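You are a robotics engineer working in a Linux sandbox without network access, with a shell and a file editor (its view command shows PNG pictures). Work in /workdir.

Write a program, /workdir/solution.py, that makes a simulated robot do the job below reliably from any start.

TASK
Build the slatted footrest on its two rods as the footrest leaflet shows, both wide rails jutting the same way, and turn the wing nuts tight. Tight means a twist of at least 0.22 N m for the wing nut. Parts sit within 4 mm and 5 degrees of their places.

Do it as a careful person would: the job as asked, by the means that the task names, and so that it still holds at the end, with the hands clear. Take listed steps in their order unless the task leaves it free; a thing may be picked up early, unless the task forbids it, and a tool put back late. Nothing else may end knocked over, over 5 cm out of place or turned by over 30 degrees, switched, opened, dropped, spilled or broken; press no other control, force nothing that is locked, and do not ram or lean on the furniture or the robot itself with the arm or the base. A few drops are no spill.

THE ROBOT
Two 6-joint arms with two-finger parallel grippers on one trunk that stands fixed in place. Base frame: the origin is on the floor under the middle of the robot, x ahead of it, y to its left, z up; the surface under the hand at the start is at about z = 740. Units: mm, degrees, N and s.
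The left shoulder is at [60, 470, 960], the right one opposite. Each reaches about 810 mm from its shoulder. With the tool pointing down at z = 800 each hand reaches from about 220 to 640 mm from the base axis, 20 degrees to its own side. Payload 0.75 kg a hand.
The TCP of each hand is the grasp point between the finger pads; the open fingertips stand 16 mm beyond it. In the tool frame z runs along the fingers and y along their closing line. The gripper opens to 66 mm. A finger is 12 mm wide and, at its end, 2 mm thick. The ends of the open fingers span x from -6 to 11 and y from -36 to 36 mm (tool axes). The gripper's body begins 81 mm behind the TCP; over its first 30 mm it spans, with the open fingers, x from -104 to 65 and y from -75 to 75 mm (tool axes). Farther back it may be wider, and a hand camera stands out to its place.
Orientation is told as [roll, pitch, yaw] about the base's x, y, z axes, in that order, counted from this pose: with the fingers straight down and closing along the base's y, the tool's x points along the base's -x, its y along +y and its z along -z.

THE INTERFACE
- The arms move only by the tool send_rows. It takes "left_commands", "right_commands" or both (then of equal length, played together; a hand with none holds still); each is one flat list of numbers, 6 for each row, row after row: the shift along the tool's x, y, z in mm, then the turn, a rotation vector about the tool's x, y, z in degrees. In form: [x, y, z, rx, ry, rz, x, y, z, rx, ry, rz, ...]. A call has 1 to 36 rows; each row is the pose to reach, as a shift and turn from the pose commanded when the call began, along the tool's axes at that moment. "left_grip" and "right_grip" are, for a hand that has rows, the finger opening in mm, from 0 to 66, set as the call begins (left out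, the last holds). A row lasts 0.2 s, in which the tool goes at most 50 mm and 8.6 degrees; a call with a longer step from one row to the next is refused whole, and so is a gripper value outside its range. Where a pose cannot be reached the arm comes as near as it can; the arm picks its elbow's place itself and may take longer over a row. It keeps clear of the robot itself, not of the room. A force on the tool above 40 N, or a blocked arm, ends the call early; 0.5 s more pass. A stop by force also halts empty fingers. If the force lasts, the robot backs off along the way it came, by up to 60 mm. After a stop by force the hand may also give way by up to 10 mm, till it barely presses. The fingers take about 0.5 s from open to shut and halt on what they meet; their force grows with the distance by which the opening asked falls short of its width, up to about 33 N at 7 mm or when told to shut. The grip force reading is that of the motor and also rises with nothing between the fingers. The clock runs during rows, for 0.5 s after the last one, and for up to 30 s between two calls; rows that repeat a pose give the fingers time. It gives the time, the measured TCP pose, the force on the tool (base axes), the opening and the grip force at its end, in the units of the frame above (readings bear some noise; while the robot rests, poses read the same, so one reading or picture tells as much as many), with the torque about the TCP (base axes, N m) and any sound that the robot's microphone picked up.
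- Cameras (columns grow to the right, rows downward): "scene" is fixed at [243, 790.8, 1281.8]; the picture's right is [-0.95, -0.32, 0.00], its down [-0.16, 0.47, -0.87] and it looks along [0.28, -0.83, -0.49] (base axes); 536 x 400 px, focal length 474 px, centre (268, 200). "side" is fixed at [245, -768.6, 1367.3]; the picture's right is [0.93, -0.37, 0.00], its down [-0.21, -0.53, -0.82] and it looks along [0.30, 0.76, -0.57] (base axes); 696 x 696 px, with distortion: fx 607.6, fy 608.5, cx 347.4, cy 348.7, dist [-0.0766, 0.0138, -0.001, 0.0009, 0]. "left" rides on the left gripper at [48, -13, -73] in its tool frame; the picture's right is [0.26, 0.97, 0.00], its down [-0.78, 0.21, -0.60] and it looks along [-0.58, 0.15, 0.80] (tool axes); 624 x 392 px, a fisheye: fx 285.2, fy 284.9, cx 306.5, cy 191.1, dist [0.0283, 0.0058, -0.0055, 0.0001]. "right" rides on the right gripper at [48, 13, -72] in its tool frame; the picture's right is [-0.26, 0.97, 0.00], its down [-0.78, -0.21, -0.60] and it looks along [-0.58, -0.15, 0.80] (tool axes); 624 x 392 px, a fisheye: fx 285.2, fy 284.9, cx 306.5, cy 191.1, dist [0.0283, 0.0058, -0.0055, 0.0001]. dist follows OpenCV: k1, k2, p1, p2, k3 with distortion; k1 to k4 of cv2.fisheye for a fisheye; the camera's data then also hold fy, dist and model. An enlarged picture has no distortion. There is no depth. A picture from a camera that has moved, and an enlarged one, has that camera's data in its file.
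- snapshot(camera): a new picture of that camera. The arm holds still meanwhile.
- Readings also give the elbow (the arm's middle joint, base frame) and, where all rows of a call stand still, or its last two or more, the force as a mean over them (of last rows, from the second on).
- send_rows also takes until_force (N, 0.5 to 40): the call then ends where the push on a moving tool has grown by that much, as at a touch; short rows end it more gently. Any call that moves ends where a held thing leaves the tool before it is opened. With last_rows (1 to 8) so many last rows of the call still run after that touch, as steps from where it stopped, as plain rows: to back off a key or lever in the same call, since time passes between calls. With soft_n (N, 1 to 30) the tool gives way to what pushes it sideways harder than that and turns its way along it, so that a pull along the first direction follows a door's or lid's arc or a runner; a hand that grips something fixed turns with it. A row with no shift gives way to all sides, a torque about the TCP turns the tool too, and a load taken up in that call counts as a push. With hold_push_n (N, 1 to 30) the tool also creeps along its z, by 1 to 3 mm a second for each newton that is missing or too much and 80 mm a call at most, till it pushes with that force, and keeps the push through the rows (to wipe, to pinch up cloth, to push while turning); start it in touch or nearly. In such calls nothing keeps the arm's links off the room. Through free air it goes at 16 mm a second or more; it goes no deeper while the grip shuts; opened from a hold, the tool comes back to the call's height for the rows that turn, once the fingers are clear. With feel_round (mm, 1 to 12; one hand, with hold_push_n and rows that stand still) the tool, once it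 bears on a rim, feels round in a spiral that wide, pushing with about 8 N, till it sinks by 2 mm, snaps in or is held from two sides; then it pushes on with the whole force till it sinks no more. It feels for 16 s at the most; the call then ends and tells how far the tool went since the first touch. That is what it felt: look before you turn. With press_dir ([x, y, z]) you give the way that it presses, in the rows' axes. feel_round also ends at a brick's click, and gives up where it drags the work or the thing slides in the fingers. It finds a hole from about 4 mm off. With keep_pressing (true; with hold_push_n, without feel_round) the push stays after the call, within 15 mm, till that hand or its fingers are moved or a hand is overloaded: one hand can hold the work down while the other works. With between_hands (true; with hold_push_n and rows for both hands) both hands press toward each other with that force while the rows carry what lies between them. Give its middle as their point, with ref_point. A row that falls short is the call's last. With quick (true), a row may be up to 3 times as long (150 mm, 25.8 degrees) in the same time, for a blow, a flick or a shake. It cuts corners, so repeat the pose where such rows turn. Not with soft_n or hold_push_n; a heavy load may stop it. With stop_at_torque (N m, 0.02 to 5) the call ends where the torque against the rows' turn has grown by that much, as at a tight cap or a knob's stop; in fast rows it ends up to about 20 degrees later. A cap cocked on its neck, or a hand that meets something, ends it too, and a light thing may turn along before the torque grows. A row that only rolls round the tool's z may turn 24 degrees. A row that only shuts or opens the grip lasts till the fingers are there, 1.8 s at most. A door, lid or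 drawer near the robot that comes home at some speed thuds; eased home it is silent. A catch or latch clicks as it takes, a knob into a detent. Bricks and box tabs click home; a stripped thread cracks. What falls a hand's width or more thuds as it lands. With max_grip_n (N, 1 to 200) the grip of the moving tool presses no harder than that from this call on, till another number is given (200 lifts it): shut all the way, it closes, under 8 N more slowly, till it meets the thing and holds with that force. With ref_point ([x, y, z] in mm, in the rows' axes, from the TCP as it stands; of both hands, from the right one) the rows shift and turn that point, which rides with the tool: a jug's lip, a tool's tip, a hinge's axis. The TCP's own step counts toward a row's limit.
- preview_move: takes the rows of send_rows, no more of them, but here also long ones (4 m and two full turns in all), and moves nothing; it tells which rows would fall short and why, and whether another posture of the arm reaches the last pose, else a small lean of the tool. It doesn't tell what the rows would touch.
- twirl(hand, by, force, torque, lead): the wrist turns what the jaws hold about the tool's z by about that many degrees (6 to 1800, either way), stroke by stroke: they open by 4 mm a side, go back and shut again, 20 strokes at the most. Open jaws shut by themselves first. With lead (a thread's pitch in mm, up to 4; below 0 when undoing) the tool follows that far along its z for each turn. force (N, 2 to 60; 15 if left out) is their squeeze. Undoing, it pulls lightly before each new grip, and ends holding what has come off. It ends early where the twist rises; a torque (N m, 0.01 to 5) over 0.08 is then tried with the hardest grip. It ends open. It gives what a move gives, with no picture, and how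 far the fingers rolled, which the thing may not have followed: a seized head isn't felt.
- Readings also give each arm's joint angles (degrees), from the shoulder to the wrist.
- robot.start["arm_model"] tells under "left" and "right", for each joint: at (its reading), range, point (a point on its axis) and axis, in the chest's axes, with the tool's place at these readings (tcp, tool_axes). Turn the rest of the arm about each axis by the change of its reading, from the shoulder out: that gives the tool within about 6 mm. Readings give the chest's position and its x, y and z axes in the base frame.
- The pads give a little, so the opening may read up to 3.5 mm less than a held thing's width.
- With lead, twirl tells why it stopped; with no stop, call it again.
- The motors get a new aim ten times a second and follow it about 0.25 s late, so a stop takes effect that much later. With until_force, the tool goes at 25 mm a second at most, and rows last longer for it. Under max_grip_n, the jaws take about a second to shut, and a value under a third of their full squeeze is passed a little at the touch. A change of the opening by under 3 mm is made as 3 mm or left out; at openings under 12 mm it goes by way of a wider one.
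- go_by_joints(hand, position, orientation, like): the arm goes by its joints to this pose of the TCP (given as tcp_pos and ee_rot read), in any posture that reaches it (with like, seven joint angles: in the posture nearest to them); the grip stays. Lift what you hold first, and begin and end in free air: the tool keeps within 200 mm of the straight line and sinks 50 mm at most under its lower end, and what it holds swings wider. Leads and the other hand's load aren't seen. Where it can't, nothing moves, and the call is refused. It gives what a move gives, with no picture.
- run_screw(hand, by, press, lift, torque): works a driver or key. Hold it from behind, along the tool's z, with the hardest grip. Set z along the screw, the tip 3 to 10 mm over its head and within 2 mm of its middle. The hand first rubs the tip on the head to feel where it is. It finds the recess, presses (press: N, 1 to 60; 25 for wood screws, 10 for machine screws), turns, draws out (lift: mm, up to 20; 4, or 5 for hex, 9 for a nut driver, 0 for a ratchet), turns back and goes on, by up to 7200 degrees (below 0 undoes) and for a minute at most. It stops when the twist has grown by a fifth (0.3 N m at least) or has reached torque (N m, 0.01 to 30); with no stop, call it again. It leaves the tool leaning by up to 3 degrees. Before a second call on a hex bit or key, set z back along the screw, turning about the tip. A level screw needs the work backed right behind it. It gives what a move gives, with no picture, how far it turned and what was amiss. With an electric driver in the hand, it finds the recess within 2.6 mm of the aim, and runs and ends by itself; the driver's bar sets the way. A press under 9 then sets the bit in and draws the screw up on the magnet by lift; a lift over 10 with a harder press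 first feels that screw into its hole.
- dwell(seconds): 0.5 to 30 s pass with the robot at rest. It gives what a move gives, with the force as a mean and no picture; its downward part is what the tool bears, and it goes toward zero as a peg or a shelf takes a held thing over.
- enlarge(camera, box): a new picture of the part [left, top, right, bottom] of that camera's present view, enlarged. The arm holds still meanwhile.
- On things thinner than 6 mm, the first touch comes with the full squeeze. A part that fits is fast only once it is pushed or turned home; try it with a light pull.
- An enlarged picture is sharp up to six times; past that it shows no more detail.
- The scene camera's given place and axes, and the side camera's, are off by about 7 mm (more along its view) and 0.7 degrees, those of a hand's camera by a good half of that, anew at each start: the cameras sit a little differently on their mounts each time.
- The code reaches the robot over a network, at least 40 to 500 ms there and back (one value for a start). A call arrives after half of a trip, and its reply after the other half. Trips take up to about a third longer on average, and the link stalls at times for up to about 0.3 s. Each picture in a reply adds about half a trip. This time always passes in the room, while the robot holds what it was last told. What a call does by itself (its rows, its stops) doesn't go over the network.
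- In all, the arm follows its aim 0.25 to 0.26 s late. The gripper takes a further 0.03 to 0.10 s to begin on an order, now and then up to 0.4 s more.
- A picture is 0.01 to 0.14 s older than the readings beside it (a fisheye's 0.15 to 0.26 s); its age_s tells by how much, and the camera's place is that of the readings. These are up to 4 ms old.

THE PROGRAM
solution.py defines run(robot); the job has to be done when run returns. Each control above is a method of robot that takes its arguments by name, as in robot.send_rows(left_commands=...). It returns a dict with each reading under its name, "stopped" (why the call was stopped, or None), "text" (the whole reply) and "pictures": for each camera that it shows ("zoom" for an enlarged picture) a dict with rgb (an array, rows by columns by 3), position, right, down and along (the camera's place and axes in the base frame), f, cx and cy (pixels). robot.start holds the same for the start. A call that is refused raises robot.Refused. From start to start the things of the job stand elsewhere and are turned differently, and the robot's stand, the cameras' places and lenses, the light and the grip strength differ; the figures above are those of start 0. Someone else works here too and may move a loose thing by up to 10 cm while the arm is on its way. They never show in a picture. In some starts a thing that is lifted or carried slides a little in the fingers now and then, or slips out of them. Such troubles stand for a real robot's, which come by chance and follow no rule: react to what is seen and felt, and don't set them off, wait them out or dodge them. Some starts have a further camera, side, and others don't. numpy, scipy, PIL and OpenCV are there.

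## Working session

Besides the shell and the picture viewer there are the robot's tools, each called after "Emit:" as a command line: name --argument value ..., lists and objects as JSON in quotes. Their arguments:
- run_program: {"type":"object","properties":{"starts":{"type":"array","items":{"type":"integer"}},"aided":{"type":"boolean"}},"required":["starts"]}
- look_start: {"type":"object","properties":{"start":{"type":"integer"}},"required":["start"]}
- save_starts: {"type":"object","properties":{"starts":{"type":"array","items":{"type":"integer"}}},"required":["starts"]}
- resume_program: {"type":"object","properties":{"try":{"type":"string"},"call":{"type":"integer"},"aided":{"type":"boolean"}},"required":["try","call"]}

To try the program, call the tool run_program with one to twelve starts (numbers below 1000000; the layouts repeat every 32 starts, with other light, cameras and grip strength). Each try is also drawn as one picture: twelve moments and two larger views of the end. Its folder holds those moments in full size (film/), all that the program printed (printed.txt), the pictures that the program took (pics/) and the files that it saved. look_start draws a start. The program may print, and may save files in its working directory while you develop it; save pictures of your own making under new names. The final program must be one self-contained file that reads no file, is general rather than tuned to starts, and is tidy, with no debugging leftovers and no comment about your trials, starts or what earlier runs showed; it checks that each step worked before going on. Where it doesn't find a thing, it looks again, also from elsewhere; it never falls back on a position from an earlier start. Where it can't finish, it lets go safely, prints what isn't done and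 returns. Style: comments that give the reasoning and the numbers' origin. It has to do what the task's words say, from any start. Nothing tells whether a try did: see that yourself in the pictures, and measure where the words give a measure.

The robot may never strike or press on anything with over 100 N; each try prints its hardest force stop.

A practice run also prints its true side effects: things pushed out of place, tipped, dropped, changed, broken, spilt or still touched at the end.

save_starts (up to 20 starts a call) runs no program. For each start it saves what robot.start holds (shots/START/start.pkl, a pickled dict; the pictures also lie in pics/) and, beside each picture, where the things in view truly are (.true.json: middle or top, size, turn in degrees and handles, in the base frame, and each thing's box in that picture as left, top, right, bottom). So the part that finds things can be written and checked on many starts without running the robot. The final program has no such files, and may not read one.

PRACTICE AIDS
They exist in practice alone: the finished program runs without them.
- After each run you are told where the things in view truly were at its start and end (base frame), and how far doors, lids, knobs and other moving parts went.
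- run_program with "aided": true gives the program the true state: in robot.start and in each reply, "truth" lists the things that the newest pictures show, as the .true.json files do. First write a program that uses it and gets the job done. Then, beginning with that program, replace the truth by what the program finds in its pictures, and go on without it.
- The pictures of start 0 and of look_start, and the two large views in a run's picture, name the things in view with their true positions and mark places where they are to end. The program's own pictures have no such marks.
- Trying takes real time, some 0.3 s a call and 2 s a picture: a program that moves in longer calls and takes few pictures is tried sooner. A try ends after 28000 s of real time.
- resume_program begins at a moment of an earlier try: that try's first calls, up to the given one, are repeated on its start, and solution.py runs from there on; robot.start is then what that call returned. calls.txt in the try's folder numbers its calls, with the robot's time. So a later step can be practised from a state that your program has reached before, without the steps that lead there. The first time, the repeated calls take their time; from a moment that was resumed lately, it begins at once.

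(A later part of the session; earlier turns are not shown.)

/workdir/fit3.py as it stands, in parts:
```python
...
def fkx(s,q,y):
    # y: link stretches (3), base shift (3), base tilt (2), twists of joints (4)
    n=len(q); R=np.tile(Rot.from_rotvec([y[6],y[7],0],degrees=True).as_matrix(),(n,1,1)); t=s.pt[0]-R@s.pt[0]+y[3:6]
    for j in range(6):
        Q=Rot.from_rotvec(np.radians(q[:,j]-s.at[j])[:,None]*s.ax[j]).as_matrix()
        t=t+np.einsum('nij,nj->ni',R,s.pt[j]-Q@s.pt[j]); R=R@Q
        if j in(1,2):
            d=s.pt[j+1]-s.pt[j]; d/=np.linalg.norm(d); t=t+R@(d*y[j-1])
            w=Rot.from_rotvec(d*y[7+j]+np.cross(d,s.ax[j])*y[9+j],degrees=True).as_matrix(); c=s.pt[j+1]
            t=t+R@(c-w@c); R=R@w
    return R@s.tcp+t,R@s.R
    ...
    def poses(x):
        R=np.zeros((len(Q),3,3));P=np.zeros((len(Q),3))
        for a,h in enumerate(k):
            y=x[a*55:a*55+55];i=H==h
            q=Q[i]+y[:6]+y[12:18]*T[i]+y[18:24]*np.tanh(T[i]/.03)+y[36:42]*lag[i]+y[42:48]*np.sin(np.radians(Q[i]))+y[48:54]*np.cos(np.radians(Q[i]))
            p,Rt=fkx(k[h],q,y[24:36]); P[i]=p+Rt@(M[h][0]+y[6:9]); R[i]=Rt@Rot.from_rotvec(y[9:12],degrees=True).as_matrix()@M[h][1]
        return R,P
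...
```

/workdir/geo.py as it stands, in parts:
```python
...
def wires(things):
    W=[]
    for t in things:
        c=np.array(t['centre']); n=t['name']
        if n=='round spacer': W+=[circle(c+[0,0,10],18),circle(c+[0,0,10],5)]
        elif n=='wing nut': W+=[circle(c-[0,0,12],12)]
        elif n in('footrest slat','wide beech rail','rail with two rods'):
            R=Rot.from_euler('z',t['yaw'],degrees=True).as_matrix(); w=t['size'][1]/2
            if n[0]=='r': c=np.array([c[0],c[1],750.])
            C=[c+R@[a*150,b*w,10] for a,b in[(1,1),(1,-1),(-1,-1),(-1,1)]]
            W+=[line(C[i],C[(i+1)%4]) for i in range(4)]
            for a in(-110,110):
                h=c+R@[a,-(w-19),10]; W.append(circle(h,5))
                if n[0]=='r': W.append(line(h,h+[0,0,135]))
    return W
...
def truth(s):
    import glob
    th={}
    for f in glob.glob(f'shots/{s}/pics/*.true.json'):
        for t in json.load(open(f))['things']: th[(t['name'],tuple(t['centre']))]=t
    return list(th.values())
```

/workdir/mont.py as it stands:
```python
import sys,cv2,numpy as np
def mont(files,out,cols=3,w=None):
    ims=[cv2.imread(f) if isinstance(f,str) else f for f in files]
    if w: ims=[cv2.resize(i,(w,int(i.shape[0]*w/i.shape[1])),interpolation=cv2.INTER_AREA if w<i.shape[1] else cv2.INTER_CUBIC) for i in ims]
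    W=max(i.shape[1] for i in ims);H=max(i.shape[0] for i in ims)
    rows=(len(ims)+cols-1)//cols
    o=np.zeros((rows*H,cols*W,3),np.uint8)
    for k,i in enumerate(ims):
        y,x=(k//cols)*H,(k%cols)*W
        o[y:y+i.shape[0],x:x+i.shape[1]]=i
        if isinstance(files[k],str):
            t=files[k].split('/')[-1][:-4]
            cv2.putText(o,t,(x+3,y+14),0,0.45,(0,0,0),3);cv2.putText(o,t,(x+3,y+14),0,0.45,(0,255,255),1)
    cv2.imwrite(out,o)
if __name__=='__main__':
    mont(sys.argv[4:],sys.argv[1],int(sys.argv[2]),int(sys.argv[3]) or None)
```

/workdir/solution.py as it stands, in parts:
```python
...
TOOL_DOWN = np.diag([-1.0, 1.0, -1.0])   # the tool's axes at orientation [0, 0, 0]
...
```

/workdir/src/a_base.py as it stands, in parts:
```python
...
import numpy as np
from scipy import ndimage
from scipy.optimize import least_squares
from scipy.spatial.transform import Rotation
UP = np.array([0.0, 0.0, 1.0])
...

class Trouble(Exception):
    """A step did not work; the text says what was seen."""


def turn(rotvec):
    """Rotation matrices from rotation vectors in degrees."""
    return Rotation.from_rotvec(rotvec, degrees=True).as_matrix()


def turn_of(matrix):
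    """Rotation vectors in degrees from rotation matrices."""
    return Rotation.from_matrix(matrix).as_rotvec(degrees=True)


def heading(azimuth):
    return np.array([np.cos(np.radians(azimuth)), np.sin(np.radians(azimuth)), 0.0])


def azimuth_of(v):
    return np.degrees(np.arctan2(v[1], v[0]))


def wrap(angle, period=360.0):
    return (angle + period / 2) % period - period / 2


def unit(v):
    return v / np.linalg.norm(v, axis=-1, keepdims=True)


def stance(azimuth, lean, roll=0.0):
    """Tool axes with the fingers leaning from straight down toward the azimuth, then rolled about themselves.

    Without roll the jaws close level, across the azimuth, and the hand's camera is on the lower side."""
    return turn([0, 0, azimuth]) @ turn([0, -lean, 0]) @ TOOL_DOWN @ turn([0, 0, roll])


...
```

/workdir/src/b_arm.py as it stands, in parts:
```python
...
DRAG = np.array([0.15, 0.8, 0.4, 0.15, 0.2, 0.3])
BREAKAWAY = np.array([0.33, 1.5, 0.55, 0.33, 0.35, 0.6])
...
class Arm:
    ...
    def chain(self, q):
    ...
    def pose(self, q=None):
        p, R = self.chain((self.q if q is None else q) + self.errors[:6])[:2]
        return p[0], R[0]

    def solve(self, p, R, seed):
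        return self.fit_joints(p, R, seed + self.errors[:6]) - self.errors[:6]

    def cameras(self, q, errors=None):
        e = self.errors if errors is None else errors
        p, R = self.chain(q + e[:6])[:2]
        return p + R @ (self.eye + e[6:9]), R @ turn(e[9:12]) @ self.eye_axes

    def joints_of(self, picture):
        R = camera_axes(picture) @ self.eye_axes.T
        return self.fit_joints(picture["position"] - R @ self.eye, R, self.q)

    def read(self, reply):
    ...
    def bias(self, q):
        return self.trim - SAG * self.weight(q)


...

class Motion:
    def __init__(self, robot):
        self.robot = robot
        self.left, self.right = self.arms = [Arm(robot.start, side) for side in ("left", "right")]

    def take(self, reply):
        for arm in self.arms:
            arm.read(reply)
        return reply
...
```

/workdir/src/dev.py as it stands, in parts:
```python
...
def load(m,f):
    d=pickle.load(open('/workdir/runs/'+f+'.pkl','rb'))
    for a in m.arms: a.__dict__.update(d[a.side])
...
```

View /workdir/v/a.png

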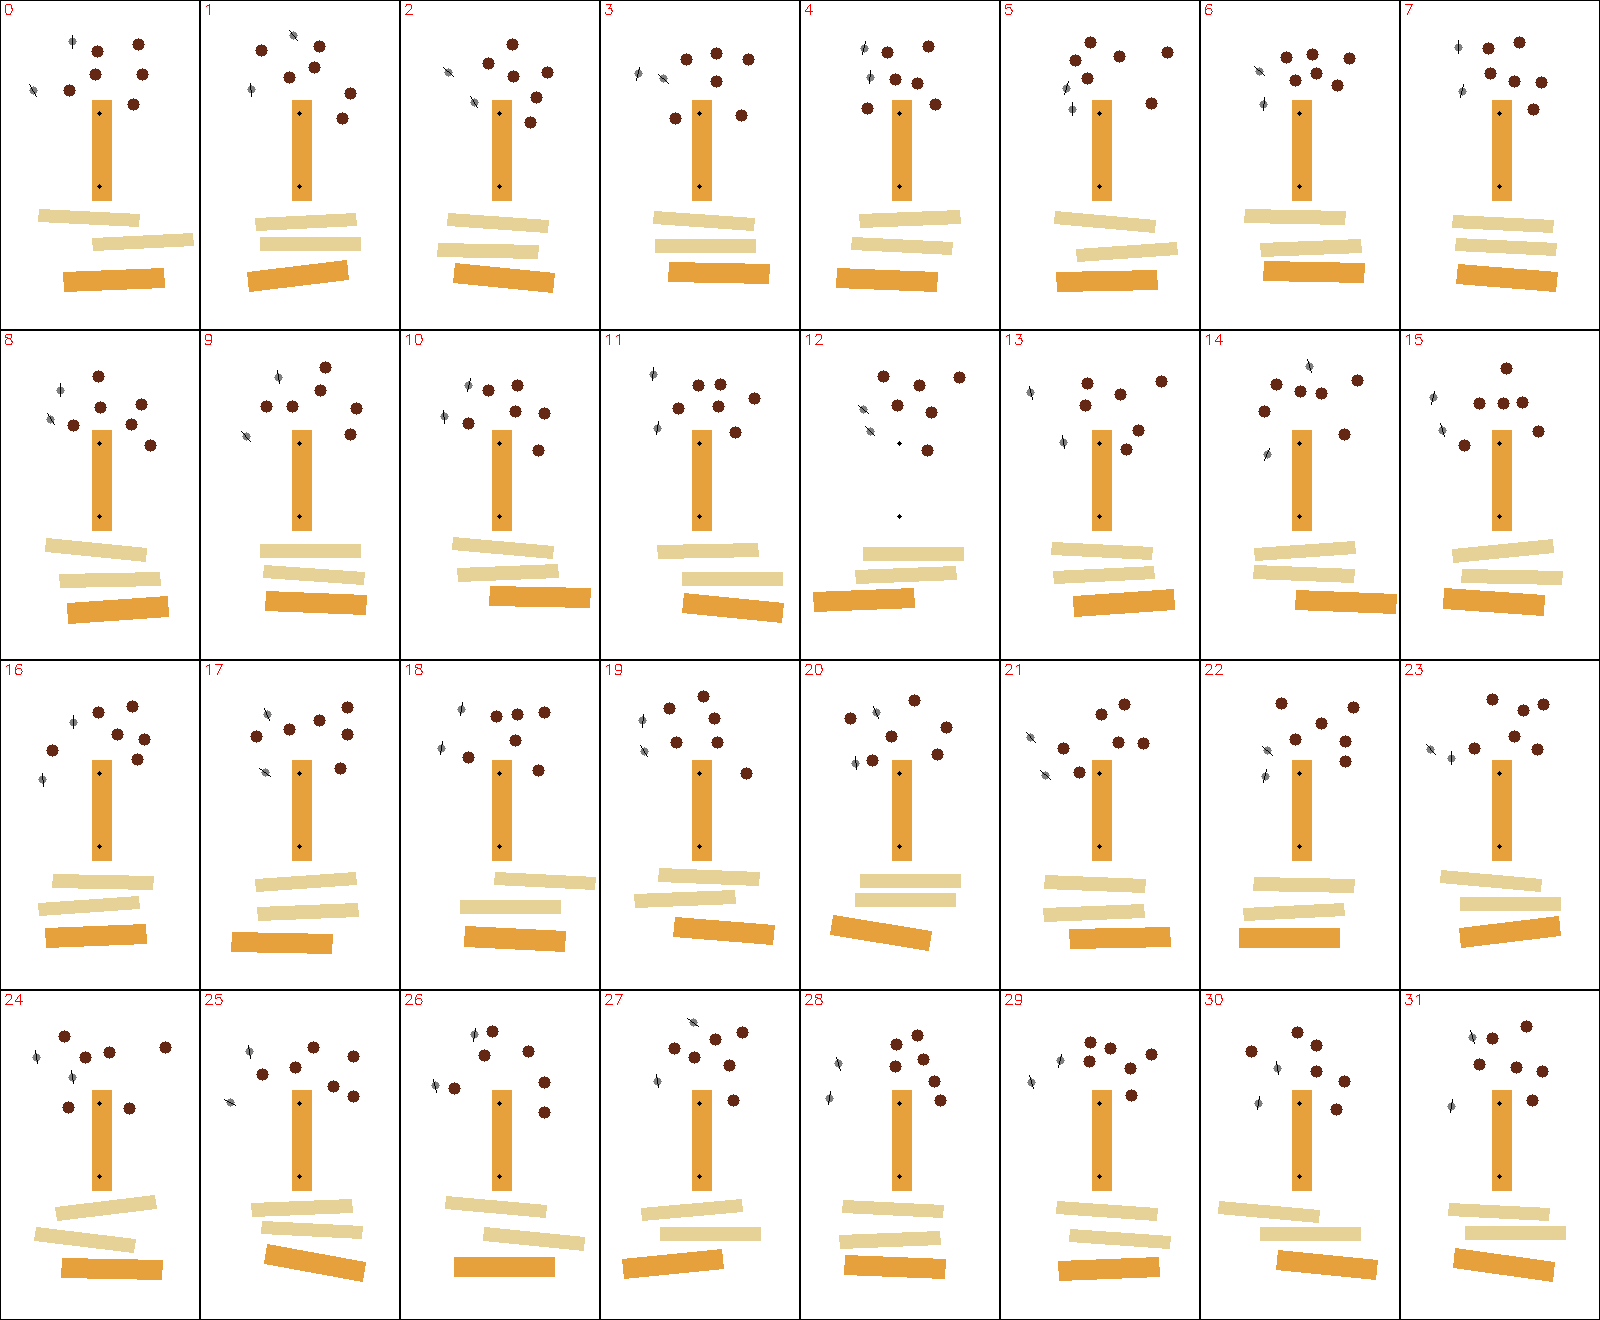

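```bash
cd /workdir; cat > src/c_view.py <<'E'


# ---------------------------------------------------------------------------------------------------------------
# Convex solids, as rows [normal, offset] of the planes that bound them. They tell what hides what in a picture,
# and how near a hand comes to the things around it.
# ---------------------------------------------------------------------------------------------------------------
def solid(*planes):
    planes = np.array(planes, float)
    return planes / np.linalg.norm(planes[:, :3], axis=1, keepdims=True)


def block(low, high):
    return np.c_[np.r_[np.eye(3), -np.eye(3)], np.r_[high, np.negative(low)]]


def drum(radius, bottom, top):
    sides = [[*heading(a), radius * np.cos(np.pi / 16)] for a in np.arange(16) * 22.5]
    return solid([0, 0, 1, top], [0, 0, -1, -bottom], *sides)


def moved(planes, p, R, swell=0.0):
    normals = planes[:, :3] @ R.T
    return np.c_[normals, planes[:, 3] + normals @ p + swell]


def distance(solids, points):
    """How far each point lies outside the nearest solid; a little too short near edges."""
    return np.min([(points @ s[:, :3].T - s[:, 3]).max(-1) for s in solids], 0)


def hidden(solids, eye, points):
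    out = np.zeros(points.shape[:-1], bool)
    for s in solids:
        rate = (points - eye) @ s[:, :3].T
        crossing = (s[:, 3] - s[:, :3] @ eye) / np.where(rate == 0, 1e-9, rate)
        out |= np.where(rate < 0, crossing, 0).max(-1) < np.where(rate >= 0, crossing, 1).min(-1).clip(None, 1)
    return out


def finger_solids(gap):
    """In the tool's frame. A finger is a wedge: 10 by 2 mm at its tip, 58 by 27 mm at 50 mm behind the TCP."""
    return [solid([0, -side, 0, -gap / 2], [0, side, 0.39, gap / 2 + 9], [1, 0, 0.3, 13], [-1, 0, 0.42, 9],
                  [0, 0, 1, 17], [0, 0, -1, 76], [1, 0, 0, 30], [-1, 0, 0, 35]) for side in (1, -1)]


# Behind the fingers: their slide, the camera, the motor, the wrist, and the housing opposite the camera.
HAND_SOLIDS = [block([-35, -75, -102], [30, 75, -76]), block([30, -27, -100], [66, 27, -70]),
               block([-38, -20, -135], [22, 20, -102]), block([-35, -35, -215], [35, 35, -135]),
               block([-115, -21, -142], [-60, 21, -93])]


# ---------------------------------------------------------------------------------------------------------------
# Pictures
# ---------------------------------------------------------------------------------------------------------------
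class Lens:
    """The fisheye of a hand's camera, or the plain pinhole of an enlarged picture."""

    def __init__(self, picture):
        self.f = np.array([picture["f"], picture.get("fy", picture["f"])])
        self.centre = np.array([picture["cx"], picture["cy"]])
        self.size = np.array(picture["rgb"].shape[1::-1])
        self.bend = [*picture["dist"][::-1], 1] if picture.get("model") == "fisheye" else None

    def pixels(self, rays):
        if self.bend is None:
            return self.centre + self.f * rays[..., :2] / np.maximum(rays[..., 2:], 1e-6)
        off = np.linalg.norm(rays[..., :2], axis=-1, keepdims=True) + 1e-9
        angle = np.arctan2(off, rays[..., 2:])
        return self.centre + self.f * rays[..., :2] * angle * np.polyval(self.bend, angle ** 2) / off

    def rays(self, pixels):
        """Only for the fisheye."""
        flat = (pixels - self.centre) / self.f
        angle = off = np.linalg.norm(flat, axis=-1, keepdims=True) + 1e-9
        for _ in range(8):
            angle = off / np.polyval(self.bend, angle ** 2)
        return np.c_[flat / off * np.sin(angle), np.cos(angle)]


class View:
    """A picture of a hand's camera, placed by the arm's joints and its calibration."""

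    def __init__(self, arm, picture, other):
        self.arm, self.rgb, self.lens = arm, picture["rgb"], Lens(picture)
        self.q = arm.joints_of(picture)
        self.hands = [(arm, self.q, arm.gap), (other, other.q, other.gap)]
        self.locate()

    def locate(self):
        self.eye, self.axes = (a[0] for a in self.arm.cameras(self.q))
        self.tools = {arm: arm.pose(q) for arm, q, _ in self.hands}
        self.fingers = [moved(s, *self.tools[arm], 1.0) for arm, _, gap in self.hands for s in finger_solids(gap)]
        self.fingers += [moved(s, *self.tools[self.hands[1][0]], 3.0) for s in HAND_SOLIDS]

    def pixels(self, points):
        return self.lens.pixels((points - self.eye) @ self.axes)

    def sees(self, points):
        uv = self.pixels(points)
        return ((uv > 2) & (uv < self.lens.size - 3)).all(-1) & ~hidden(self.fingers, self.eye, points)

    def colours(self, points, blur=0.0):
        """The picture's colours at a two-dimensional array of points; blur is in pixels."""
        image = self.rgb.astype(np.float32)
        if blur > 0.3:
            image = cv2.GaussianBlur(image, (0, 0), blur)
        uv = self.pixels(points).clip(-1e4, 1e4).astype(np.float32)
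        return cv2.remap(image, uv, None, cv2.INTER_LINEAR, borderMode=cv2.BORDER_REPLICATE)


# ---------------------------------------------------------------------------------------------------------------
# Calibration. The read joint angles are off by constant amounts and each camera sits askew on its mount. Both show
# when the same specks of the table are seen from many postures: only with the right corrections do the rays meet.
# ---------------------------------------------------------------------------------------------------------------
# Expected sizes: six joint offsets (degrees), the camera's shift (mm) and its turn (degrees).
ERROR_SIZES = np.array([1, 1, 1, 2, 2, 2, 4, 4, 4, 0.5, 0.5, 0.5])


def matched_features(views):
    """For every sighting of a feature seen at least three times: its view, its number and its ray."""
    sift = cv2.SIFT_create(1500, contrastThreshold=0.006, enable_precise_upscale=True)
    rays, marks = [], []
    for view in views:
        keys, words = sift.detectAndCompute(cv2.cvtColor(view.rgb, cv2.COLOR_RGB2GRAY), None)
        ray = view.lens.rays(np.array([k.pt for k in keys]))
        keep = (np.array([k.size for k in keys]) < 10) & (ray[:, 2] > 0.3)
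        keep &= view.sees(view.eye + 200 * ray @ view.axes.T)
        rays.append(ray[keep])
        marks.append(np.sqrt(words[keep] / words[keep].sum(1, keepdims=True)))
    first = np.cumsum([0] + [len(r) for r in rays])
    links = []
    for i, j in itertools.combinations(range(len(views)), 2):
        unlike = 1 - marks[i] @ marks[j].T
        a, b = np.arange(len(unlike)), unlike.argmin(1)
        best, mutual = unlike[a, b], unlike.argmin(0)[b] == a
        unlike[a, b] = 1
        a = a[mutual & (best < 0.75 ** 2 * unlike.min(1))]
        if len(a) >= 12:
            flat = [r[:, :2] / r[:, 2:] for r in (rays[i][a], rays[j][b[a]])]
            fitting = cv2.findEssentialMat(*flat, np.eye(3), cv2.RANSAC, 0.999, 0.004)[1]
            if fitting is not None and fitting.sum() >= 12:
                links.append(np.c_[first[i] + a, first[j] + b[a]][fitting.ravel() > 0])
    links = np.concatenate(links)
    graph = sparse.coo_matrix((np.ones(len(links)), links.T), (first[-1], first[-1]))
    feature = sparse.csgraph.connected_components(graph, directed=False)[1]
    view_of = np.repeat(np.arange(len(views)), np.diff(first))
    sightings = np.bincount(feature)
    in_views = np.bincount(np.unique(np.c_[feature, view_of], axis=0)[:, 0])
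    keep = ((sightings >= 3) & (sightings == in_views))[feature]
    return view_of[keep], np.unique(feature[keep], return_inverse=True)[1], np.concatenate(rays)[keep]


def calibrate(views, arms):
    """Sets the arms' errors. Returns the features' places and the rays' median miss in degrees."""
    view_of, feature, rays = matched_features(views)
    per_feature = sparse.csr_matrix((np.ones(len(rays)), (feature, np.arange(len(rays)))))
    mine = [np.array([view.arm is arm for view in views]) for arm in arms]
    joints = np.array([view.q for view in views])
    trust, reach, on_table = np.ones(len(rays)), np.full(len(rays), 400.0), np.zeros(per_feature.shape[0])
    noise = 0.001   # radians: a quarter of a pixel

    def meet(x):
        eyes, axes = np.zeros((len(views), 3)), np.zeros((len(views), 3, 3))
        for arm, own, errors in zip(arms, mine, x.reshape(2, -1) * ERROR_SIZES):
            eyes[own], axes[own] = arm.cameras(joints[own], errors)
        eyes, ways = eyes[view_of], np.einsum("nij,nj->ni", axes[view_of], rays)
        A = (np.eye(3) - ways[:, :, None] * ways[:, None]) * (trust / reach / noise)[:, None, None] ** 2
        N = (per_feature @ A.reshape(-1, 9)).reshape(-1, 3, 3) + 1e-9 * np.eye(3)
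        b = per_feature @ np.einsum("nij,nj->ni", A, eyes)
        sharpness = np.linalg.det(N)
        N[:, 2, 2] += on_table ** 2
        b[:, 2] += on_table ** 2 * TABLE
        points = np.linalg.solve(N, b[..., None])[..., 0]
        return points, points[feature] - eyes, ways, sharpness

    def misses(x):
        points, sight, ways, _ = meet(x)
        return np.r_[((unit(sight) - ways) * trust[:, None] / noise).ravel(), on_table * (points[:, 2] - TABLE), x]

    x = np.zeros(2 * len(ERROR_SIZES))
    for tolerance, level in zip((80, 40, 20, 10, 5, 3, 2, 2, 2, 2), (0, 0, 0, 0, 0, 0, 6, 4, 2.5, 2.5)):
        on_table[:] = 0
        for _ in range(3):
            points, sight, ways, sharpness = meet(x)
            miss = np.linalg.norm(unit(sight) - ways, axis=1)
            reach[:] = np.linalg.norm(sight, axis=1).clip(100, None)
            trust[:] = 1 / np.hypot(1, miss / noise / tolerance)
        on_table[:] = (abs(points[:, 2] - TABLE) < level) * within(points, WORK_AREA) / 0.3
        x = least_squares(misses, x, max_nfev=3).x
    for arm, errors in zip(arms, x.reshape(2, -1) * ERROR_SIZES):
        arm.errors = errors
    for view in views:
        view.locate()
    sure = (per_feature @ (miss < 3 * noise) >= 4) & (sharpness > 1)
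    return points[sure], np.degrees(np.median(miss))
E
python3 - <<'E'
s=open('/workdir/src/a_base.py').read()
s=s.replace("from scipy import ndimage\n","from scipy import ndimage, sparse\n")
s=s.replace('''

class Trouble''','''TABLE = 740.0                            # the surface's height, as the task gives it
WORK_AREA = np.array([[230, -470], [880, 470]])   # the part of the table between the shoulders that is searched


class Trouble''',1)
s+='''

def within(points, area):
    return ((points[..., :2] > area[0]) & (points[..., :2] < area[1])).all(-1)
'''
open('/workdir/src/a_base.py','w').write(s)
E
cat > lib.py <<'E'
import glob
exec(''.join(open(f).read() for f in sorted(glob.glob('/workdir/src/[a-y]_*.py'))))
import pickle,sys,time,json
np.set_printoptions(precision=2,suppress=True,linewidth=200)
E
cat > t_cal.py <<'E'
from lib import *
for st in (0,1,2):
    s,log=pickle.load(open(f'runs/006_start{st}/cal.pkl','rb'))
    for sub in (range(25),[0,1,2,3,4,5,6,7,8,9,10,19,20,21,22],[0,1,3,4,6,7,9,10,19,21,22]):
        arms={h:Arm(s,h) for h in('left','right')}; views=[]
        for i,r in enumerate(log):
            if i%25 not in sub: continue
            for a in arms.values(): a.read(r['r0'])
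            h=r['hand']; views.append(View(arms[h],r['pictures'][h],arms['left' if h=='right' else 'right']))
        t=time.time(); pts,miss=calibrate(views,list(arms.values()))
        out=[]
        for a,g in zip(arms.values(),(1,-1)):
            if len(sub)==25: globals()[a.side]=a.errors
            for p,R in(([547,30+g*110,900],stance(-g*36,15)),([550,g*280,760],stance(-g*20,25))):
                q=a.solve(np.array(p,float),R,a.q); e=a.errors; a.errors=globals()[a.side]; out.append(a.pose(q)[0]-p); a.errors=e
        print(st,len(sub),'%.1fs'%(time.time()-t),len(pts),round(miss,3),*[a.errors for a in arms.values()],'\n    ',*out)
E
python3 t_cal.py
```

```text
0 25 53.9s 455 0.054 [ 0.18  0.32 -0.59 -0.43 -0.69 -2.33 -0.39 -1.8  -5.42 -0.27 -0.61 -0.07] [ 0.47  0.06 -0.24 -1.42 -1.1   3.12 -0.64  4.23 -4.82 -0.22 -0.71  0.13] 
     [-0.  0. -0.] [0. 0. 0.] [-0. -0. -0.] [ 0. -0.  0.]
0 15 24.0s 322 0.045 [ 0.17  0.2  -0.48 -0.44 -0.74 -2.17 -0.29 -1.57 -5.33 -0.26 -0.62  0.11] [ 0.49 -0.03 -0.19 -1.46 -1.11  3.09 -0.61  4.25 -4.75 -0.22 -0.7   0.13] 
     [ 0.1  -0.18 -0.63] [ 0.15 -0.14 -0.63] [ 0.06 -0.06 -0.71] [ 0.   -0.14 -0.61]
0 11 10.1s 137 0.041 [ 0.15  0.28 -0.6  -0.46 -0.69 -2.25 -0.34 -1.42 -5.53 -0.24 -0.61  0.07] [ 0.46 -0.06 -0.16 -1.42 -1.15  3.09 -0.62  4.18 -4.51 -0.23 -0.71  0.13] 
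     [-0.23 -0.27 -0.47] [-0.24 -0.2  -0.42] [-0.08  0.03 -0.84] [-0.07  0.03 -0.76]
1 25 39.6s 435 0.058 [ 0.67 -0.18 -0.22 -0.63 -1.42  1.78  7.5  -3.38 -1.95 -0.66 -0.01 -0.06] [-0.4  -0.23 -0.13 -0.13  0.29 -1.57 -2.3  -0.72 -0.39 -0.11 -0.11 -0.05] 
     [-0.  0. -0.] [0. 0. 0.] [-0. -0. -0.] [ 0. -0.  0.]
1 15 14.2s 316 0.048 [ 0.64 -0.13 -0.27 -0.59 -1.4   1.73  7.63 -3.34 -2.11 -0.66 -0.04 -0.08] [-0.41 -0.17 -0.16 -0.13  0.27 -1.54 -2.43 -0.79 -0.81 -0.11 -0.08 -0.08] 
     [-0.19 -0.1   0.17] [-0.21 -0.18  0.19] [-0.16 -0.02  0.45] [-0.12  0.04  0.36]
1 11 7.9s 168 0.041 [ 0.67 -0.09 -0.37 -0.62 -1.37  1.69  7.46 -3.3  -1.99 -0.66 -0.01 -0.09] [-0.46 -0.29 -0.04 -0.11  0.25 -1.55 -2.41 -0.79 -0.66 -0.13 -0.08 -0.07] 
     [-0.33  0.28  0.06] [-0.56  0.25  0.13] [-0.26  0.51 -0.12] [ 0.08  0.58 -0.14]
2 25 42.5s 306 0.052 [ 0.01  0.29 -0.26 -0.7   0.22  0.53 -1.87  1.6  -7.82 -0.31  0.06 -0.03] [-0.67  0.03 -0.07  2.47 -0.43 -0.85  1.39  1.58 -2.97 -0.16 -0.21 -0.07] 
     [-0.  0. -0.] [0. 0. 0.] [-0. -0. -0.] [ 0. -0.  0.]
2 15 13.7s 201 0.045 [ 0.06  0.24 -0.27 -0.76  0.25  0.54 -1.96  1.67 -7.94 -0.3   0.08 -0.01] [-0.67 -0.1   0.07  2.47 -0.49 -0.65  1.46  1.54 -3.05 -0.15 -0.21 -0.23] 
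     [ 0.21  0.3  -0.57] [ 0.    0.45 -0.49] [ 0.12  0.14 -0.61] [ 0.34  0.15 -0.56]
2 11 7.6s 85 0.043 [ 0.04  0.22 -0.21 -0.75  0.21  0.55 -2.04  1.52 -7.95 -0.3   0.09  0.  ] [-0.66 -0.11  0.12  2.46 -0.54 -0.81  1.29  1.58 -3.19 -0.16 -0.18 -0.09] 
     [ 0.14  0.09 -0.54] [ 0.08  0.22 -0.51] [ 0.13  0.09 -0.45] [ 0.49  0.15 -0.47]
```

```bash
cd /workdir; cat > src/d_parts.py <<'E'


# ---------------------------------------------------------------------------------------------------------------
# The parts, measured in pictures (mm). Each has its origin in the middle of its underside, a rod in its tip.
# ---------------------------------------------------------------------------------------------------------------
LAYER = 20.0         # thickness of rails, slats and spacers
ROD_PITCH = 220.0    # between the rods, and between a bar's holes
ROD_LENGTH = 135.0   # above the base rail


class Shape:
    """The edges that a part shows and the solids that it fills."""

    def __init__(self, name, solids, rings=(), flanks=(), lines=(), holes=((0, 0, 0),)):
        """rings: (x, y, z, radius); flanks: upright cylinders (radius, bottom, top); lines: (from, to)."""
        self.name, self.solids, self.flanks, self.holes = name, solids, flanks, np.array(holes, float)
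        points, ways = [], []
        for *middle, radius in rings:
            for angle in np.linspace(0, 360, int(16 + 2.5 * radius), endpoint=False):
                points.append(middle + radius * heading(angle))
                ways.append(heading(angle + 90))
        for a, b in np.array(lines, float):
            length = np.linalg.norm(b - a)
            count = int(np.sqrt(5 * length))
            points += list(a + (b - a) * (np.arange(count)[:, None] + 0.5) / count)
            ways += [(b - a) / length] * count
        self.points, self.ways = np.array(points), np.array(ways)

    def edges(self, eye):
        """Points on the edges and the edges' directions there, as seen from an eye in the part's frame."""
        points, ways = [self.points], [self.ways]
        for radius, bottom, top in self.flanks:
            spread = np.degrees(np.arccos(min(1.0, radius / np.hypot(*eye[:2]))))
            heights = np.linspace(bottom + 1, top - 1, int(np.sqrt(8 * (top - bottom))))[:, None] * UP
            for side in (1, -1):
                points.append(radius * heading(azimuth_of(eye) + side * spread) + heights)
                ways.append(np.tile(UP, (len(heights), 1)))
        return np.concatenate(points), np.concatenate(ways)


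def loop(corners):
    return list(zip(corners, corners[1:] + corners[:1]))


def bar_shape(name, width):
    """A bar 300 mm long along x, with its holes 19 mm from its +y side."""
    corners = [(150, width / 2), (-150, width / 2), (-150, -width / 2), (150, -width / 2)]
    lines = [edge for z in (0, LAYER) for edge in loop([(*c, z) for c in corners])]
    lines += [((*c, 0), (*c, LAYER)) for c in corners]
    holes = [(x, width / 2 - 19, 0) for x in (-ROD_PITCH / 2, ROD_PITCH / 2)]
    shape = Shape(name, [block([-150, -width / 2, 0], [150, width / 2, LAYER])],
                  rings=[(x, y, LAYER, 5) for x, y, _ in holes], lines=lines, holes=holes)
    shape.width = width
    return shape


def nut_shape():
    """A flange, a hub and two flat wings along x."""
    wing = [(8, 3), (13, 4), (19, 13), (20, 20), (18, 24), (14, 23), (8, 14)]
    lines = [edge for side in (1, -1) for y in (1.5, -1.5) for edge in loop([(side * x, y, z) for x, z in wing])[:-1]]
    wings = [solid([0, 1, 0, 1.5], [0, -1, 0, 1.5], *[[side * (z1 - z0), 0, x0 - x1, x0 * z1 - x1 * z0]
                                                      for (x0, z0), (x1, z1) in loop(wing)]) for side in (1, -1)]
    return Shape("wing nut", [drum(12, 0, 2), drum(8, 2, 14), *wings], flanks=[(8, 2, 14)], lines=lines,
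                 rings=[(0, 0, 0, 12), (0, 0, 2, 12), (0, 0, 14, 8), (0, 0, 14, 4.25)])


SPACER = Shape("spacer", [drum(18, 0, LAYER)], flanks=[(18, 0, LAYER)],
               rings=[(0, 0, 0, 18), (0, 0, LAYER, 18), (0, 0, LAYER, 5)])
SLAT, RAIL, NUT = bar_shape("slat", 38), bar_shape("wide rail", 58), nut_shape()
ROD = Shape("rod", [drum(3.5, -ROD_LENGTH, 0)], rings=[(0, 0, 0, 3)], flanks=[(3.7, -22, -1), (4, -60, -22)])


class Part:
    def __init__(self, shape, p, yaw=0.0):
        self.shape, self.p, self.R = shape, np.array(p, float), turn([0, 0, yaw])

    @property
    def yaw(self):
        return azimuth_of(self.R[:, 0])

    def at(self, points):
        return self.p + np.asarray(points) @ self.R.T

    def solids(self, swell=0.0):
        return [moved(s, self.p, self.R, swell) for s in self.shape.solids]

    def outline(self):
        """Points that stand for the part as an obstacle."""
        if self.shape is ROD:
            return self.at([4 * heading(a) - z * UP for a in (0, 90, 180, 270) for z in np.linspace(0, ROD_LENGTH, 14)])
        return self.at(self.shape.points)
E
cat > src/f_plan.py <<'E'


# ---------------------------------------------------------------------------------------------------------------
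# Finding room for the hand
# ---------------------------------------------------------------------------------------------------------------
WRIST_REACH = 596.0   # shoulder to wrist; the arm is straight at 606, and hard to steer close to that


def overreach(arm, p, R):
    return np.linalg.norm(p - arm.hand_length * R[:, 2] - arm.shoulder) - WRIST_REACH


def clearance(arm, poses, gap, obstacles, load=()):
    """The least distance from the hand, its load (solids in the tool's frame) and its forearm to the points."""
    solids, least = [*finger_solids(gap), *HAND_SOLIDS, *load], 100.0
    for p, R in poses:
        near = obstacles[np.linalg.norm(obstacles - p, axis=1) < 380]
        if len(near):
            wrist = p - arm.hand_length * R[:, 2]
            back = unit(arm.shoulder + 80 * UP - wrist)
            beside = near - wrist - ((near - wrist) @ back).clip(0, 250)[:, None] * back
            least = min(least, distance(solids, (near - p) @ R).min(), np.linalg.norm(beside, axis=1).min() - 35)
    return least


def between(poses, step):
    """Poses along the straight lines through the given ones, at most step mm and step / 3 degrees apart."""
    out = []
    for (p0, R0), (p1, R1) in zip(poses, poses[1:]):
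        w = turn_of(R1 @ R0.T)
        count = int(max(np.linalg.norm(p1 - p0), 3 * np.linalg.norm(w)) / step) + 1
        out += [(p0 + s * (p1 - p0), turn(s * w) @ R0) for s in np.arange(1, count + 1) / count]
    return out


def grip_pose(point, R, depth=4.0):
    """The tool's pose with the pads beside an upright line through the point and the tips depth mm above it."""
    pad = np.array([2.5, 0.0, 9.0])
    lowest_tip = min((R @ (np.array([x, y, 17.0]) - pad))[2] for x in (-2, 8) for y in (-18, 18))
    return point + (depth - lowest_tip) * UP - R @ pad, R


def best_grip(arm, choices, gap, obstacles, rise=50.0):
    """Of (cost, pose) choices, the cheapest within reach that leaves room on the way down; tight room costs too."""
    best, best_cost = None, np.inf
    for cost, (p, R) in sorted(choices, key=lambda choice: choice[0]):
        if cost >= best_cost:
            break
        if max(overreach(arm, p + z * UP, R) for z in (0, rise)) < 0:
            room = clearance(arm, [(p + z * UP, R) for z in (0, rise / 2, rise)], gap, obstacles)
            cost += 5 * max(0.0, 12 - room)
            if room > 0 and cost < best_cost:
                best, best_cost = (p, R), cost
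    return best, best_cost


def grip_choices(arm, part, lean):
    """Ways to take a part that lies on the table, the nearer to the wanted lean the cheaper."""
    outward = azimuth_of(part.p - arm.shoulder)
    if part.shape is SPACER:
        return [(abs(swing) / 6 + abs(slope - lean) + 2 * abs(tilt),
                 grip_pose(part.p, stance(outward + swing, slope) @ turn([tilt, 0, 0]), 4 - abs(tilt) / 6))
                for swing in range(-90, 91, 6) for slope in range(10, 39, 4) for tilt in (0, 6, -6, 12, -12)]
    along = outward + wrap(part.yaw - outward, 180)
    if part.shape is NUT:   # by the hub, the wings between the fingers, the tips just above the flange
        return [(abs(swing) / 2 + abs(slope - lean) + abs(along + flip - outward) / 10,
                 grip_pose(part.p, stance(along + flip + swing, slope), 4.5))
                for flip in (0, 180, -180) for swing in range(-20, 21, 5) for slope in range(lean, 31, 4)
                if abs(along + flip + swing - outward) < 150]
    return [(back + abs(slope - lean), grip_pose(part.p - back * heading(along), stance(along, slope)))
            for back in range(0, 61, 5) for slope in range(10, 39, 4)]
E
cat > t_plan.py <<'E'
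from lib import *
import geo
def parts_of(s):
    out=[]
    for t in geo.truth(s):
        sh={'round spacer':SPACER,'wing nut':NUT,'footrest slat':SLAT,'wide beech rail':RAIL}.get(t['name'])
        if sh: out.append(Part(sh,t['centre'][:2]+[740],t['yaw']+(180 if sh is RAIL else 0)))
    return out
if __name__=='__main__':
  for st in range(32):
    s=pickle.load(open(f'shots/{st}/start.pkl','rb')); L,R=Arm(s,'left'),Arm(s,'right')
    P=parts_of(st); fixed=[Part(RAIL,[557,30,740],90),Part(ROD,[547,140,895]),Part(ROD,[547,-80,895])]
    leaf=np.array([[740+(z-740)*.4,y,z] for y in range(-60,251,20) for z in range(740,1010,20)])
    for p in P:
        obs=np.concatenate([q.outline() for q in P+fixed if q is not p]+[leaf]); a=L if p.shape in(SPACER,NUT) else R
        gap={'spacer':52,'wing nut':32,'slat':52,'wide rail':66}[p.shape.name]
        t=time.time(); g,c=best_grip(a,grip_choices(a,p,{'spacer':30,'wing nut':6}.get(p.shape.name,22)),gap,obs)
        if c>14:
            if g is None: print(st,p.shape.name,p.p,'NONE'); continue
            z=g[1][:,2]; print(st,p.shape.name,p.p,'cost %.0f room %.1f az %.0f lean %.0f tilt %.0f t %.1f'%(c,clearance(a,[g],gap,obs),azimuth_of(z),np.degrees(np.arccos(-z[2])),np.degrees(np.arcsin(g[1][2,1])),time.time()-t),g[0])
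E
python3 t_plan.py
```

```text
1 slat [ 569. -186.  740.] cost 15 room 10.5 az 3 lean 14 tilt 0 t 0.0 [ 569.25 -185.99  762.43]
2 spacer [641. 113. 740.] cost 39 room 5.6 az -44 lean 30 tilt 0 t 0.8 [639.31 114.61 762.72]
2 slat [ 516. -274.  740.] cost 18 room 10.0 az -1 lean 14 tilt 0 t 0.0 [ 516.25 -274.    762.43]
5 wing nut [467. 153. 740.] cost 19 room 13.3 az -69 lean 10 tilt 0 t 0.1 [467.32 152.16 762.63]
6 slat [ 585. -266.  740.] cost 36 room 6.5 az 2 lean 14 tilt 0 t 0.1 [ 585.25 -265.99  762.43]
6 wide rail [ 593. -338.  740.] cost 21 room 7.9 az -1 lean 22 tilt 0 t 0.0 [ 591.95 -337.98  762.76]
8 spacer [702. 135. 740.] cost 34 room 14.8 az -21 lean 40 tilt 9 t 0.1 [698.15 135.75 762.98]
10 slat [ 574. -250.  740.] cost 41 room 4.6 az 2 lean 18 tilt 0 t 0.1 [ 573.6  -250.01  762.64]
12 slat [ 590. -192.  740.] cost 26 room 6.8 az -0 lean 22 tilt 0 t 0.1 [ 588.95 -192.    762.76]
12 spacer [631. 120. 740.] cost 59 room 4.3 az -47 lean 23 tilt -6 t 1.1 [630.61 121.34 763.42]
12 slat [ 568. -255.  740.] cost 34 room 5.3 az 2 lean 22 tilt 0 t 0.1 [ 566.95 -255.04  762.76]
12 wide rail [ 443. -331.  740.] cost 19 room 8.2 az 2 lean 22 tilt 0 t 0.0 [ 441.95 -331.04  762.76]
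13 spacer [628. 122. 740.] cost 59 room 4.2 az -47 lean 23 tilt -6 t 1.2 [627.61 123.34 763.42]
20 slat [ 582. -185.  740.] cost 58 room 0.4 az -0 lean 22 tilt 0 t 0.2 [ 580.95 -185.    762.76]
20 slat [ 566. -240.  740.] cost 58 room 0.4 az 0 lean 22 tilt 0 t 0.1 [ 564.95 -240.    762.76]
20 wing nut [417. 171. 740.] cost 23 room 8.4 az -86 lean 6 tilt 0 t 0.1 [417.11 169.46 762.24]
22 spacer [685. 175. 740.] cost 22 room 11.1 az -43 lean 31 tilt 5 t 0.3 [682.91 176.36 763.27]
23 slat [ 582. -253.  740.] cost 15 room 8.9 az -0 lean 22 tilt 0 t 0.0 [ 580.95 -253.    762.76]
24 spacer [637. 125. 740.] cost 46 room 6.8 az -44 lean 27 tilt -5 t 1.0 [636.04 126.67 763.39]
25 slat [ 557. -175.  740.] cost 29 room 7.7 az 2 lean 14 tilt 0 t 0.1 [ 557.25 -174.99  762.43]
25 slat [ 587. -241.  740.] cost 15 room 9.0 az -3 lean 22 tilt 0 t 0.0 [ 585.95 -240.94  762.76]
26 wing nut [474. 346. 740.] cost 17 room 11.5 az 92 lean 6 tilt 0 t 0.0 [473.95 347.54 762.24]
30 slat [ 582. -253.  740.] cost 48 room 2.4 az 0 lean 22 tilt 0 t 0.1 [ 580.95 -253.    762.76]
31 slat [ 549. -187.  740.] cost 24 room 7.1 az -3 lean 22 tilt 0 t 0.1 [ 547.95 -186.94  762.76]
31 slat [ 597. -249.  740.] cost 35 room 5.0 az 0 lean 22 tilt 0 t 0.1 [ 595.95 -249.    762.76]
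```

```bash
cd /workdir; python3 - <<'E'
s=open('src/b_arm.py').read()
s=s[:s.index('class Motion')].rstrip()+'\n'
open('src/b_arm.py','w').write(s)
E
cat > src/g_rig.py <<'E'


# ---------------------------------------------------------------------------------------------------------------
# Moving and looking
# ---------------------------------------------------------------------------------------------------------------
class Rig:
    """Both arms with their cameras. All poses are in the calibrated frame."""

    def __init__(self, robot):
        self.robot = robot
        self.left, self.right = self.arms = [Arm(robot.start, side) for side in ("left", "right")]
        self.lenses = {arm: Lens(robot.start["pictures"][arm.side]) for arm in self.arms}

    def other(self, arm):
        return self.right if arm is self.left else self.left

    def take(self, reply):
        for arm in self.arms:
            arm.read(reply)
        return reply

    def sync(self, arm):
        """Rows count from the commanded pose, which no reading gives. An absolute aim makes it known."""
        arm.goal = arm.q.copy()
        arm.aim = arm.q + arm.bias(arm.q)[0]
        p, R = (a[0] for a in arm.chain(arm.aim)[:2])
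        angles = Rotation.from_matrix(R @ TOOL_DOWN).as_euler("xyz", degrees=True)
        self.take(self.robot.go_by_joints(hand=arm.side, position=p.tolist(), orientation=angles.tolist(),
                                          like=np.insert(arm.aim, 2, 0.0).tolist()))

    def play(self, aims, grips=None, **options):
        """Sends joint aims {arm: rows of angles} as tool rows."""
        count = max(len(rows) for rows in aims.values())
        for first in range(0, count, 36):
            call = dict(options, quick=True)
            for arm, rows in aims.items():
                part = rows[np.minimum(np.arange(first, min(first + 36, count)), len(rows) - 1)]
                p, R = arm.chain(np.r_[[arm.aim], part])[:2]
                call[arm.side + "_commands"] = np.c_[(p[1:] - p[0]) @ R[0], turn_of(R[0].T @ R[1:])].ravel().tolist()
                if grips and arm in grips and first == 0:
                    call[arm.side + "_grip"] = float(grips[arm])
                arm.aim = part[-1]
            stopped = self.take(self.robot.send_rows(**call))["stopped"]
            if stopped:
                for arm in aims:
                    self.sync(arm)
                raise Trouble(f"a move was stopped ({stopped})")

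    def follow(self, paths, grips=None, shake=0, **options):
        """Runs joint paths {arm: rows}, aiming ahead by what sag and friction will take off.

        Friction leaves a joint anywhere within its breakaway angle. A dying shake of so many rows at the end
        leaves it near the middle of that band."""
        aims = {}
        for arm, path in paths.items():
            way = np.clip(np.diff(np.r_[[arm.goal], path], axis=0) / 0.1, -1, 1)
            rows = path + arm.bias(path) + DRAG * way
            rest = path[-1] + arm.bias(path[-1])
            if shake:
                size = np.geomspace(np.array([2.0, 1.3, 2.0, 2.0, 2.0, 1.6]), 0.45, shake) * BREAKAWAY
                sign = (-1.0) ** np.arange(shake)[:, None] * np.array([1, 1, -1, 1, 1, 1])
                aims[arm] = np.r_[rows, rest + size * sign, rest]
            else:
                aims[arm] = np.r_[rows, rows[-1:], rest]
            arm.goal = path[-1]
        self.play(aims, grips, **options)

    def move(self, plans, grips=None, speed=200.0, shake=0):
        """Moves along straight lines through {arm: poses}. Both arms pass their poses at the same moments."""
        paths = {arm: [arm.goal] for arm in plans}
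        for targets in zip(*plans.values()):
            legs = [(arm, *arm.pose(paths[arm][-1]), p, R) for arm, (p, R) in zip(plans, targets)]
            count = int(max(max(np.linalg.norm(p - p0), 3 * np.linalg.norm(turn_of(R @ R0.T)))
                            for _, p0, R0, p, R in legs) / (0.2 * speed)) + 1
            for arm, p0, R0, p, R in legs:
                path, w = paths[arm], turn_of(R @ R0.T)
                path += [path[-1]] * (len(path) > 1)   # a repeated row keeps the corner from being cut
                for s in np.arange(1, count + 1) / count:
                    path.append(arm.solve(p0 + s * (p - p0), turn(s * w) @ R0, path[-1]))
        self.follow({arm: np.array(path[1:]) for arm, path in paths.items()}, grips, shake)

    def look(self, arm, point=None, radius=0.0):
        """The camera's whole picture, or an enlargement of what lies within the radius of a point."""
        if point is None:
            return View(arm, self.robot.snapshot(camera=arm.side)["pictures"][arm.side], self.other(arm))
        eye, axes = (a[0] for a in arm.cameras(arm.q))
        lens = self.lenses[arm]
        half = np.clip(lens.f[0] * radius / np.linalg.norm(point - eye), 40, 190)
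        middle = np.clip(lens.pixels((point - eye) @ axes), half, lens.size - half)
        box = [int(edge) for edge in (*(middle - half), *(middle + half))]
        return View(arm, self.robot.enlarge(camera=arm.side, box=box)["pictures"]["zoom"], self.other(arm))
E
cat > src/dev.py <<'E'

import pickle,os,time,json,glob
np.set_printoptions(precision=2,suppress=True,linewidth=200)
def V(*a): return np.array(a,float)
def START(): return int(os.getcwd().split('start')[-1])
def rep(arm,tag=''):
    p,R=arm.pose(); g,Rg=arm.pose(arm.goal)
    print(tag,arm.side,p.round(1),'err',(p-g).round(1),turn_of(R@Rg.T).round(1),'gap',arm.gap,arm.squeeze,'F',arm.force,'T',arm.torque)
def true_parts(s):
    th={}
    for f in glob.glob(f'/workdir/shots/{s%32}/pics/*.true.json'):
        for t in json.load(open(f))['things']: th[(t['name'],tuple(t['centre']))]=t
    out=[]
    for t in th.values():
        sh={'round spacer':SPACER,'wing nut':NUT,'footrest slat':SLAT,'wide beech rail':RAIL}.get(t['name'])
        if sh: out.append(Part(sh,t['centre'][:2]+[740],t['yaw']+(180 if sh is RAIL else 0)))
    return out
class Pk(pickle.Pickler):
    def persistent_id(s,o):
        if type(o) is Shape: return ('shape',o.name)
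        if type(o).__name__=='Robot': return ('robot',)
        if isinstance(o,type) and globals().get(o.__name__) is o and o.__module__ in('<run_path>','lib','__main__','builtins') and hasattr(o,'__dict__') and o.__name__ in('Arm','View','Lens','Part','Rig','Job','Scene'): return ('class',o.__name__)
class Up(pickle.Unpickler):
    robot=None
    def persistent_load(s,i):
        if i[0]=='shape': return {x.name:x for x in(SPACER,NUT,SLAT,RAIL,ROD)}[i[1]]
        return s.robot if i[0]=='robot' else globals()[i[1]]
def dump(o,f): 
    with open(f,'wb') as h: Pk(h).dump(o)
def undump(f,robot=None):
    u=Up(open(f,'rb')); u.robot=robot; return u.load()
E
cat > mk.sh <<'E'
#!/bin/bash
cd /workdir; cat src/[a-y]_*.py src/dev.py - > solution.py
E
chmod +x mk.sh
cat > lib.py <<'E'
import glob
exec(compile(''.join(open(f).read() for f in sorted(glob.glob('/workdir/src/[a-y]_*.py'))+['/workdir/src/dev.py']),'lib_all','exec'))
import sys
from mont import mont
E
cat > /tmp/sv.py <<'E'
SURVEY = [(330, 300, 1000, -20, -15, 0), (450, 330, 960, -15, -20, 0), (450, 200, 960, -35, -10, 0),
          (540, 190, 960, -30, 20, 0), (560, 200, 960, -30, 25, 75), (580, 250, 960, -25, 30, 150),
          (480, 250, 1050, -25, 0, 100), (380, 190, 960, -75, 15, 0), (420, 300, 960, 20, 10, 0),
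          (480, 300, 960, -20, 0, -75), (520, 330, 960, -20, 10, -150), (330, 220, 960, -40, -10, -40)]
E
cat > t_sv.py <<'E'
from lib import *
exec(open('/tmp/sv.py').read())
s=pickle.load(open('shots/0/start.pkl','rb'))
for h,g in(('left',1),('right',-1)):
    a=Arm(s,h); q=a.q
    for x,y,z,az,le,ro in SURVEY:
        p,R=V(x,g*y,z),stance(g*az,le,g*ro)
        for pp,RR in between([a.pose(q),(p,R)],30): q=a.solve(pp,RR,q)
        print(q,round(overreach(a,p,R)))
print([ (pickle.load(open(f'shots/{i}/start.pkl','rb'))['left_tcp_pos'],pickle.load(open(f'shots/{i}/start.pkl','rb'))['right_tcp_pos']) for i in range(0,32,3)])
E
python3 t_sv.py
```

```text
[30.49  3.26 98.88  2.71 92.67 10.22] -159
[19.07 26.57 73.78  1.41 99.65  4.01] -78
[34.71 32.18 62.69 -0.05 95.19 -0.34] -50
[30.29 27.58 72.12 -0.11 60.36  0.28] -74
[ 28.09  27.08  74.24   0.94  53.71 -77.34] -79
[  22.48   23.65   81.4     1.75   44.95 -153.47] -100
[ 27.65  24.07  58.22  -0.05  97.71 -97.41] -40
[ 36.88   7.69 101.02  10.61  59.86 -42.59] -167
[ 29.03   5.91 102.64  -8.27  65.13  52.05] -173
[22.01 20.18 81.59  0.04 78.25 76.95] -101
[ 16.66  18.95  84.07   0.65  66.96 146.41] -108
[42.54 10.93 95.82  0.47 83.28 42.39] -148
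[30.51  3.28 98.87  2.72 92.66 10.24] -159
[19.09 26.58 73.78  1.42 99.64  4.03] -78
[34.72 32.2  62.66 -0.05 95.2  -0.33] -50
[30.3  27.61 72.07 -0.12 60.37  0.29] -74
[ 28.1   27.13  74.17   0.94  53.74 -77.33] -79
[  22.5    23.7    81.32    1.74   44.98 -153.44] -100
[ 27.66  24.12  58.16  -0.05  97.72 -97.39] -40
[ 36.9    7.73 100.99  10.61  59.85 -42.58] -167
[ 29.06   5.94 102.62  -8.28  65.12  52.08] -173
[22.04 20.21 81.57  0.04 78.25 76.98] -101
[ 16.7   18.99  84.03   0.65  66.97 146.44] -108
[42.56 10.96 95.79  0.48 83.28 42.41] -148
[([360.0, 211.2, 982.3], [276.7, -82.1, 1043.2]), ([314.3, 161.3, 1072.0], [336.9, -101.3, 1030.6]), ([356.2, 216.9, 977.3], [345.5, -69.7, 1028.0]), ([346.8, 232.3, 1023.1], [345.8, -66.4, 1025.2]), ([286.2, 751.5, 970.1], [285.0, -47.9, 1085.7]), ([377.9, 176.2, 985.3], [344.9, -69.3, 977.4]), ([314.9, 159.7, 1081.6], [332.5, -116.0, 982.9]), ([354.1, 221.8, 995.9], [277.8, -77.2, 1050.0]), ([356.1, 217.9, 1022.4], [334.2, -112.4, 1050.3]), ([349.0, 230.3, 1021.2], [334.9, -109.8, 1048.0]), ([362.0, 207.1, 1042.6], [335.0, -109.9, 1027.5])]
```

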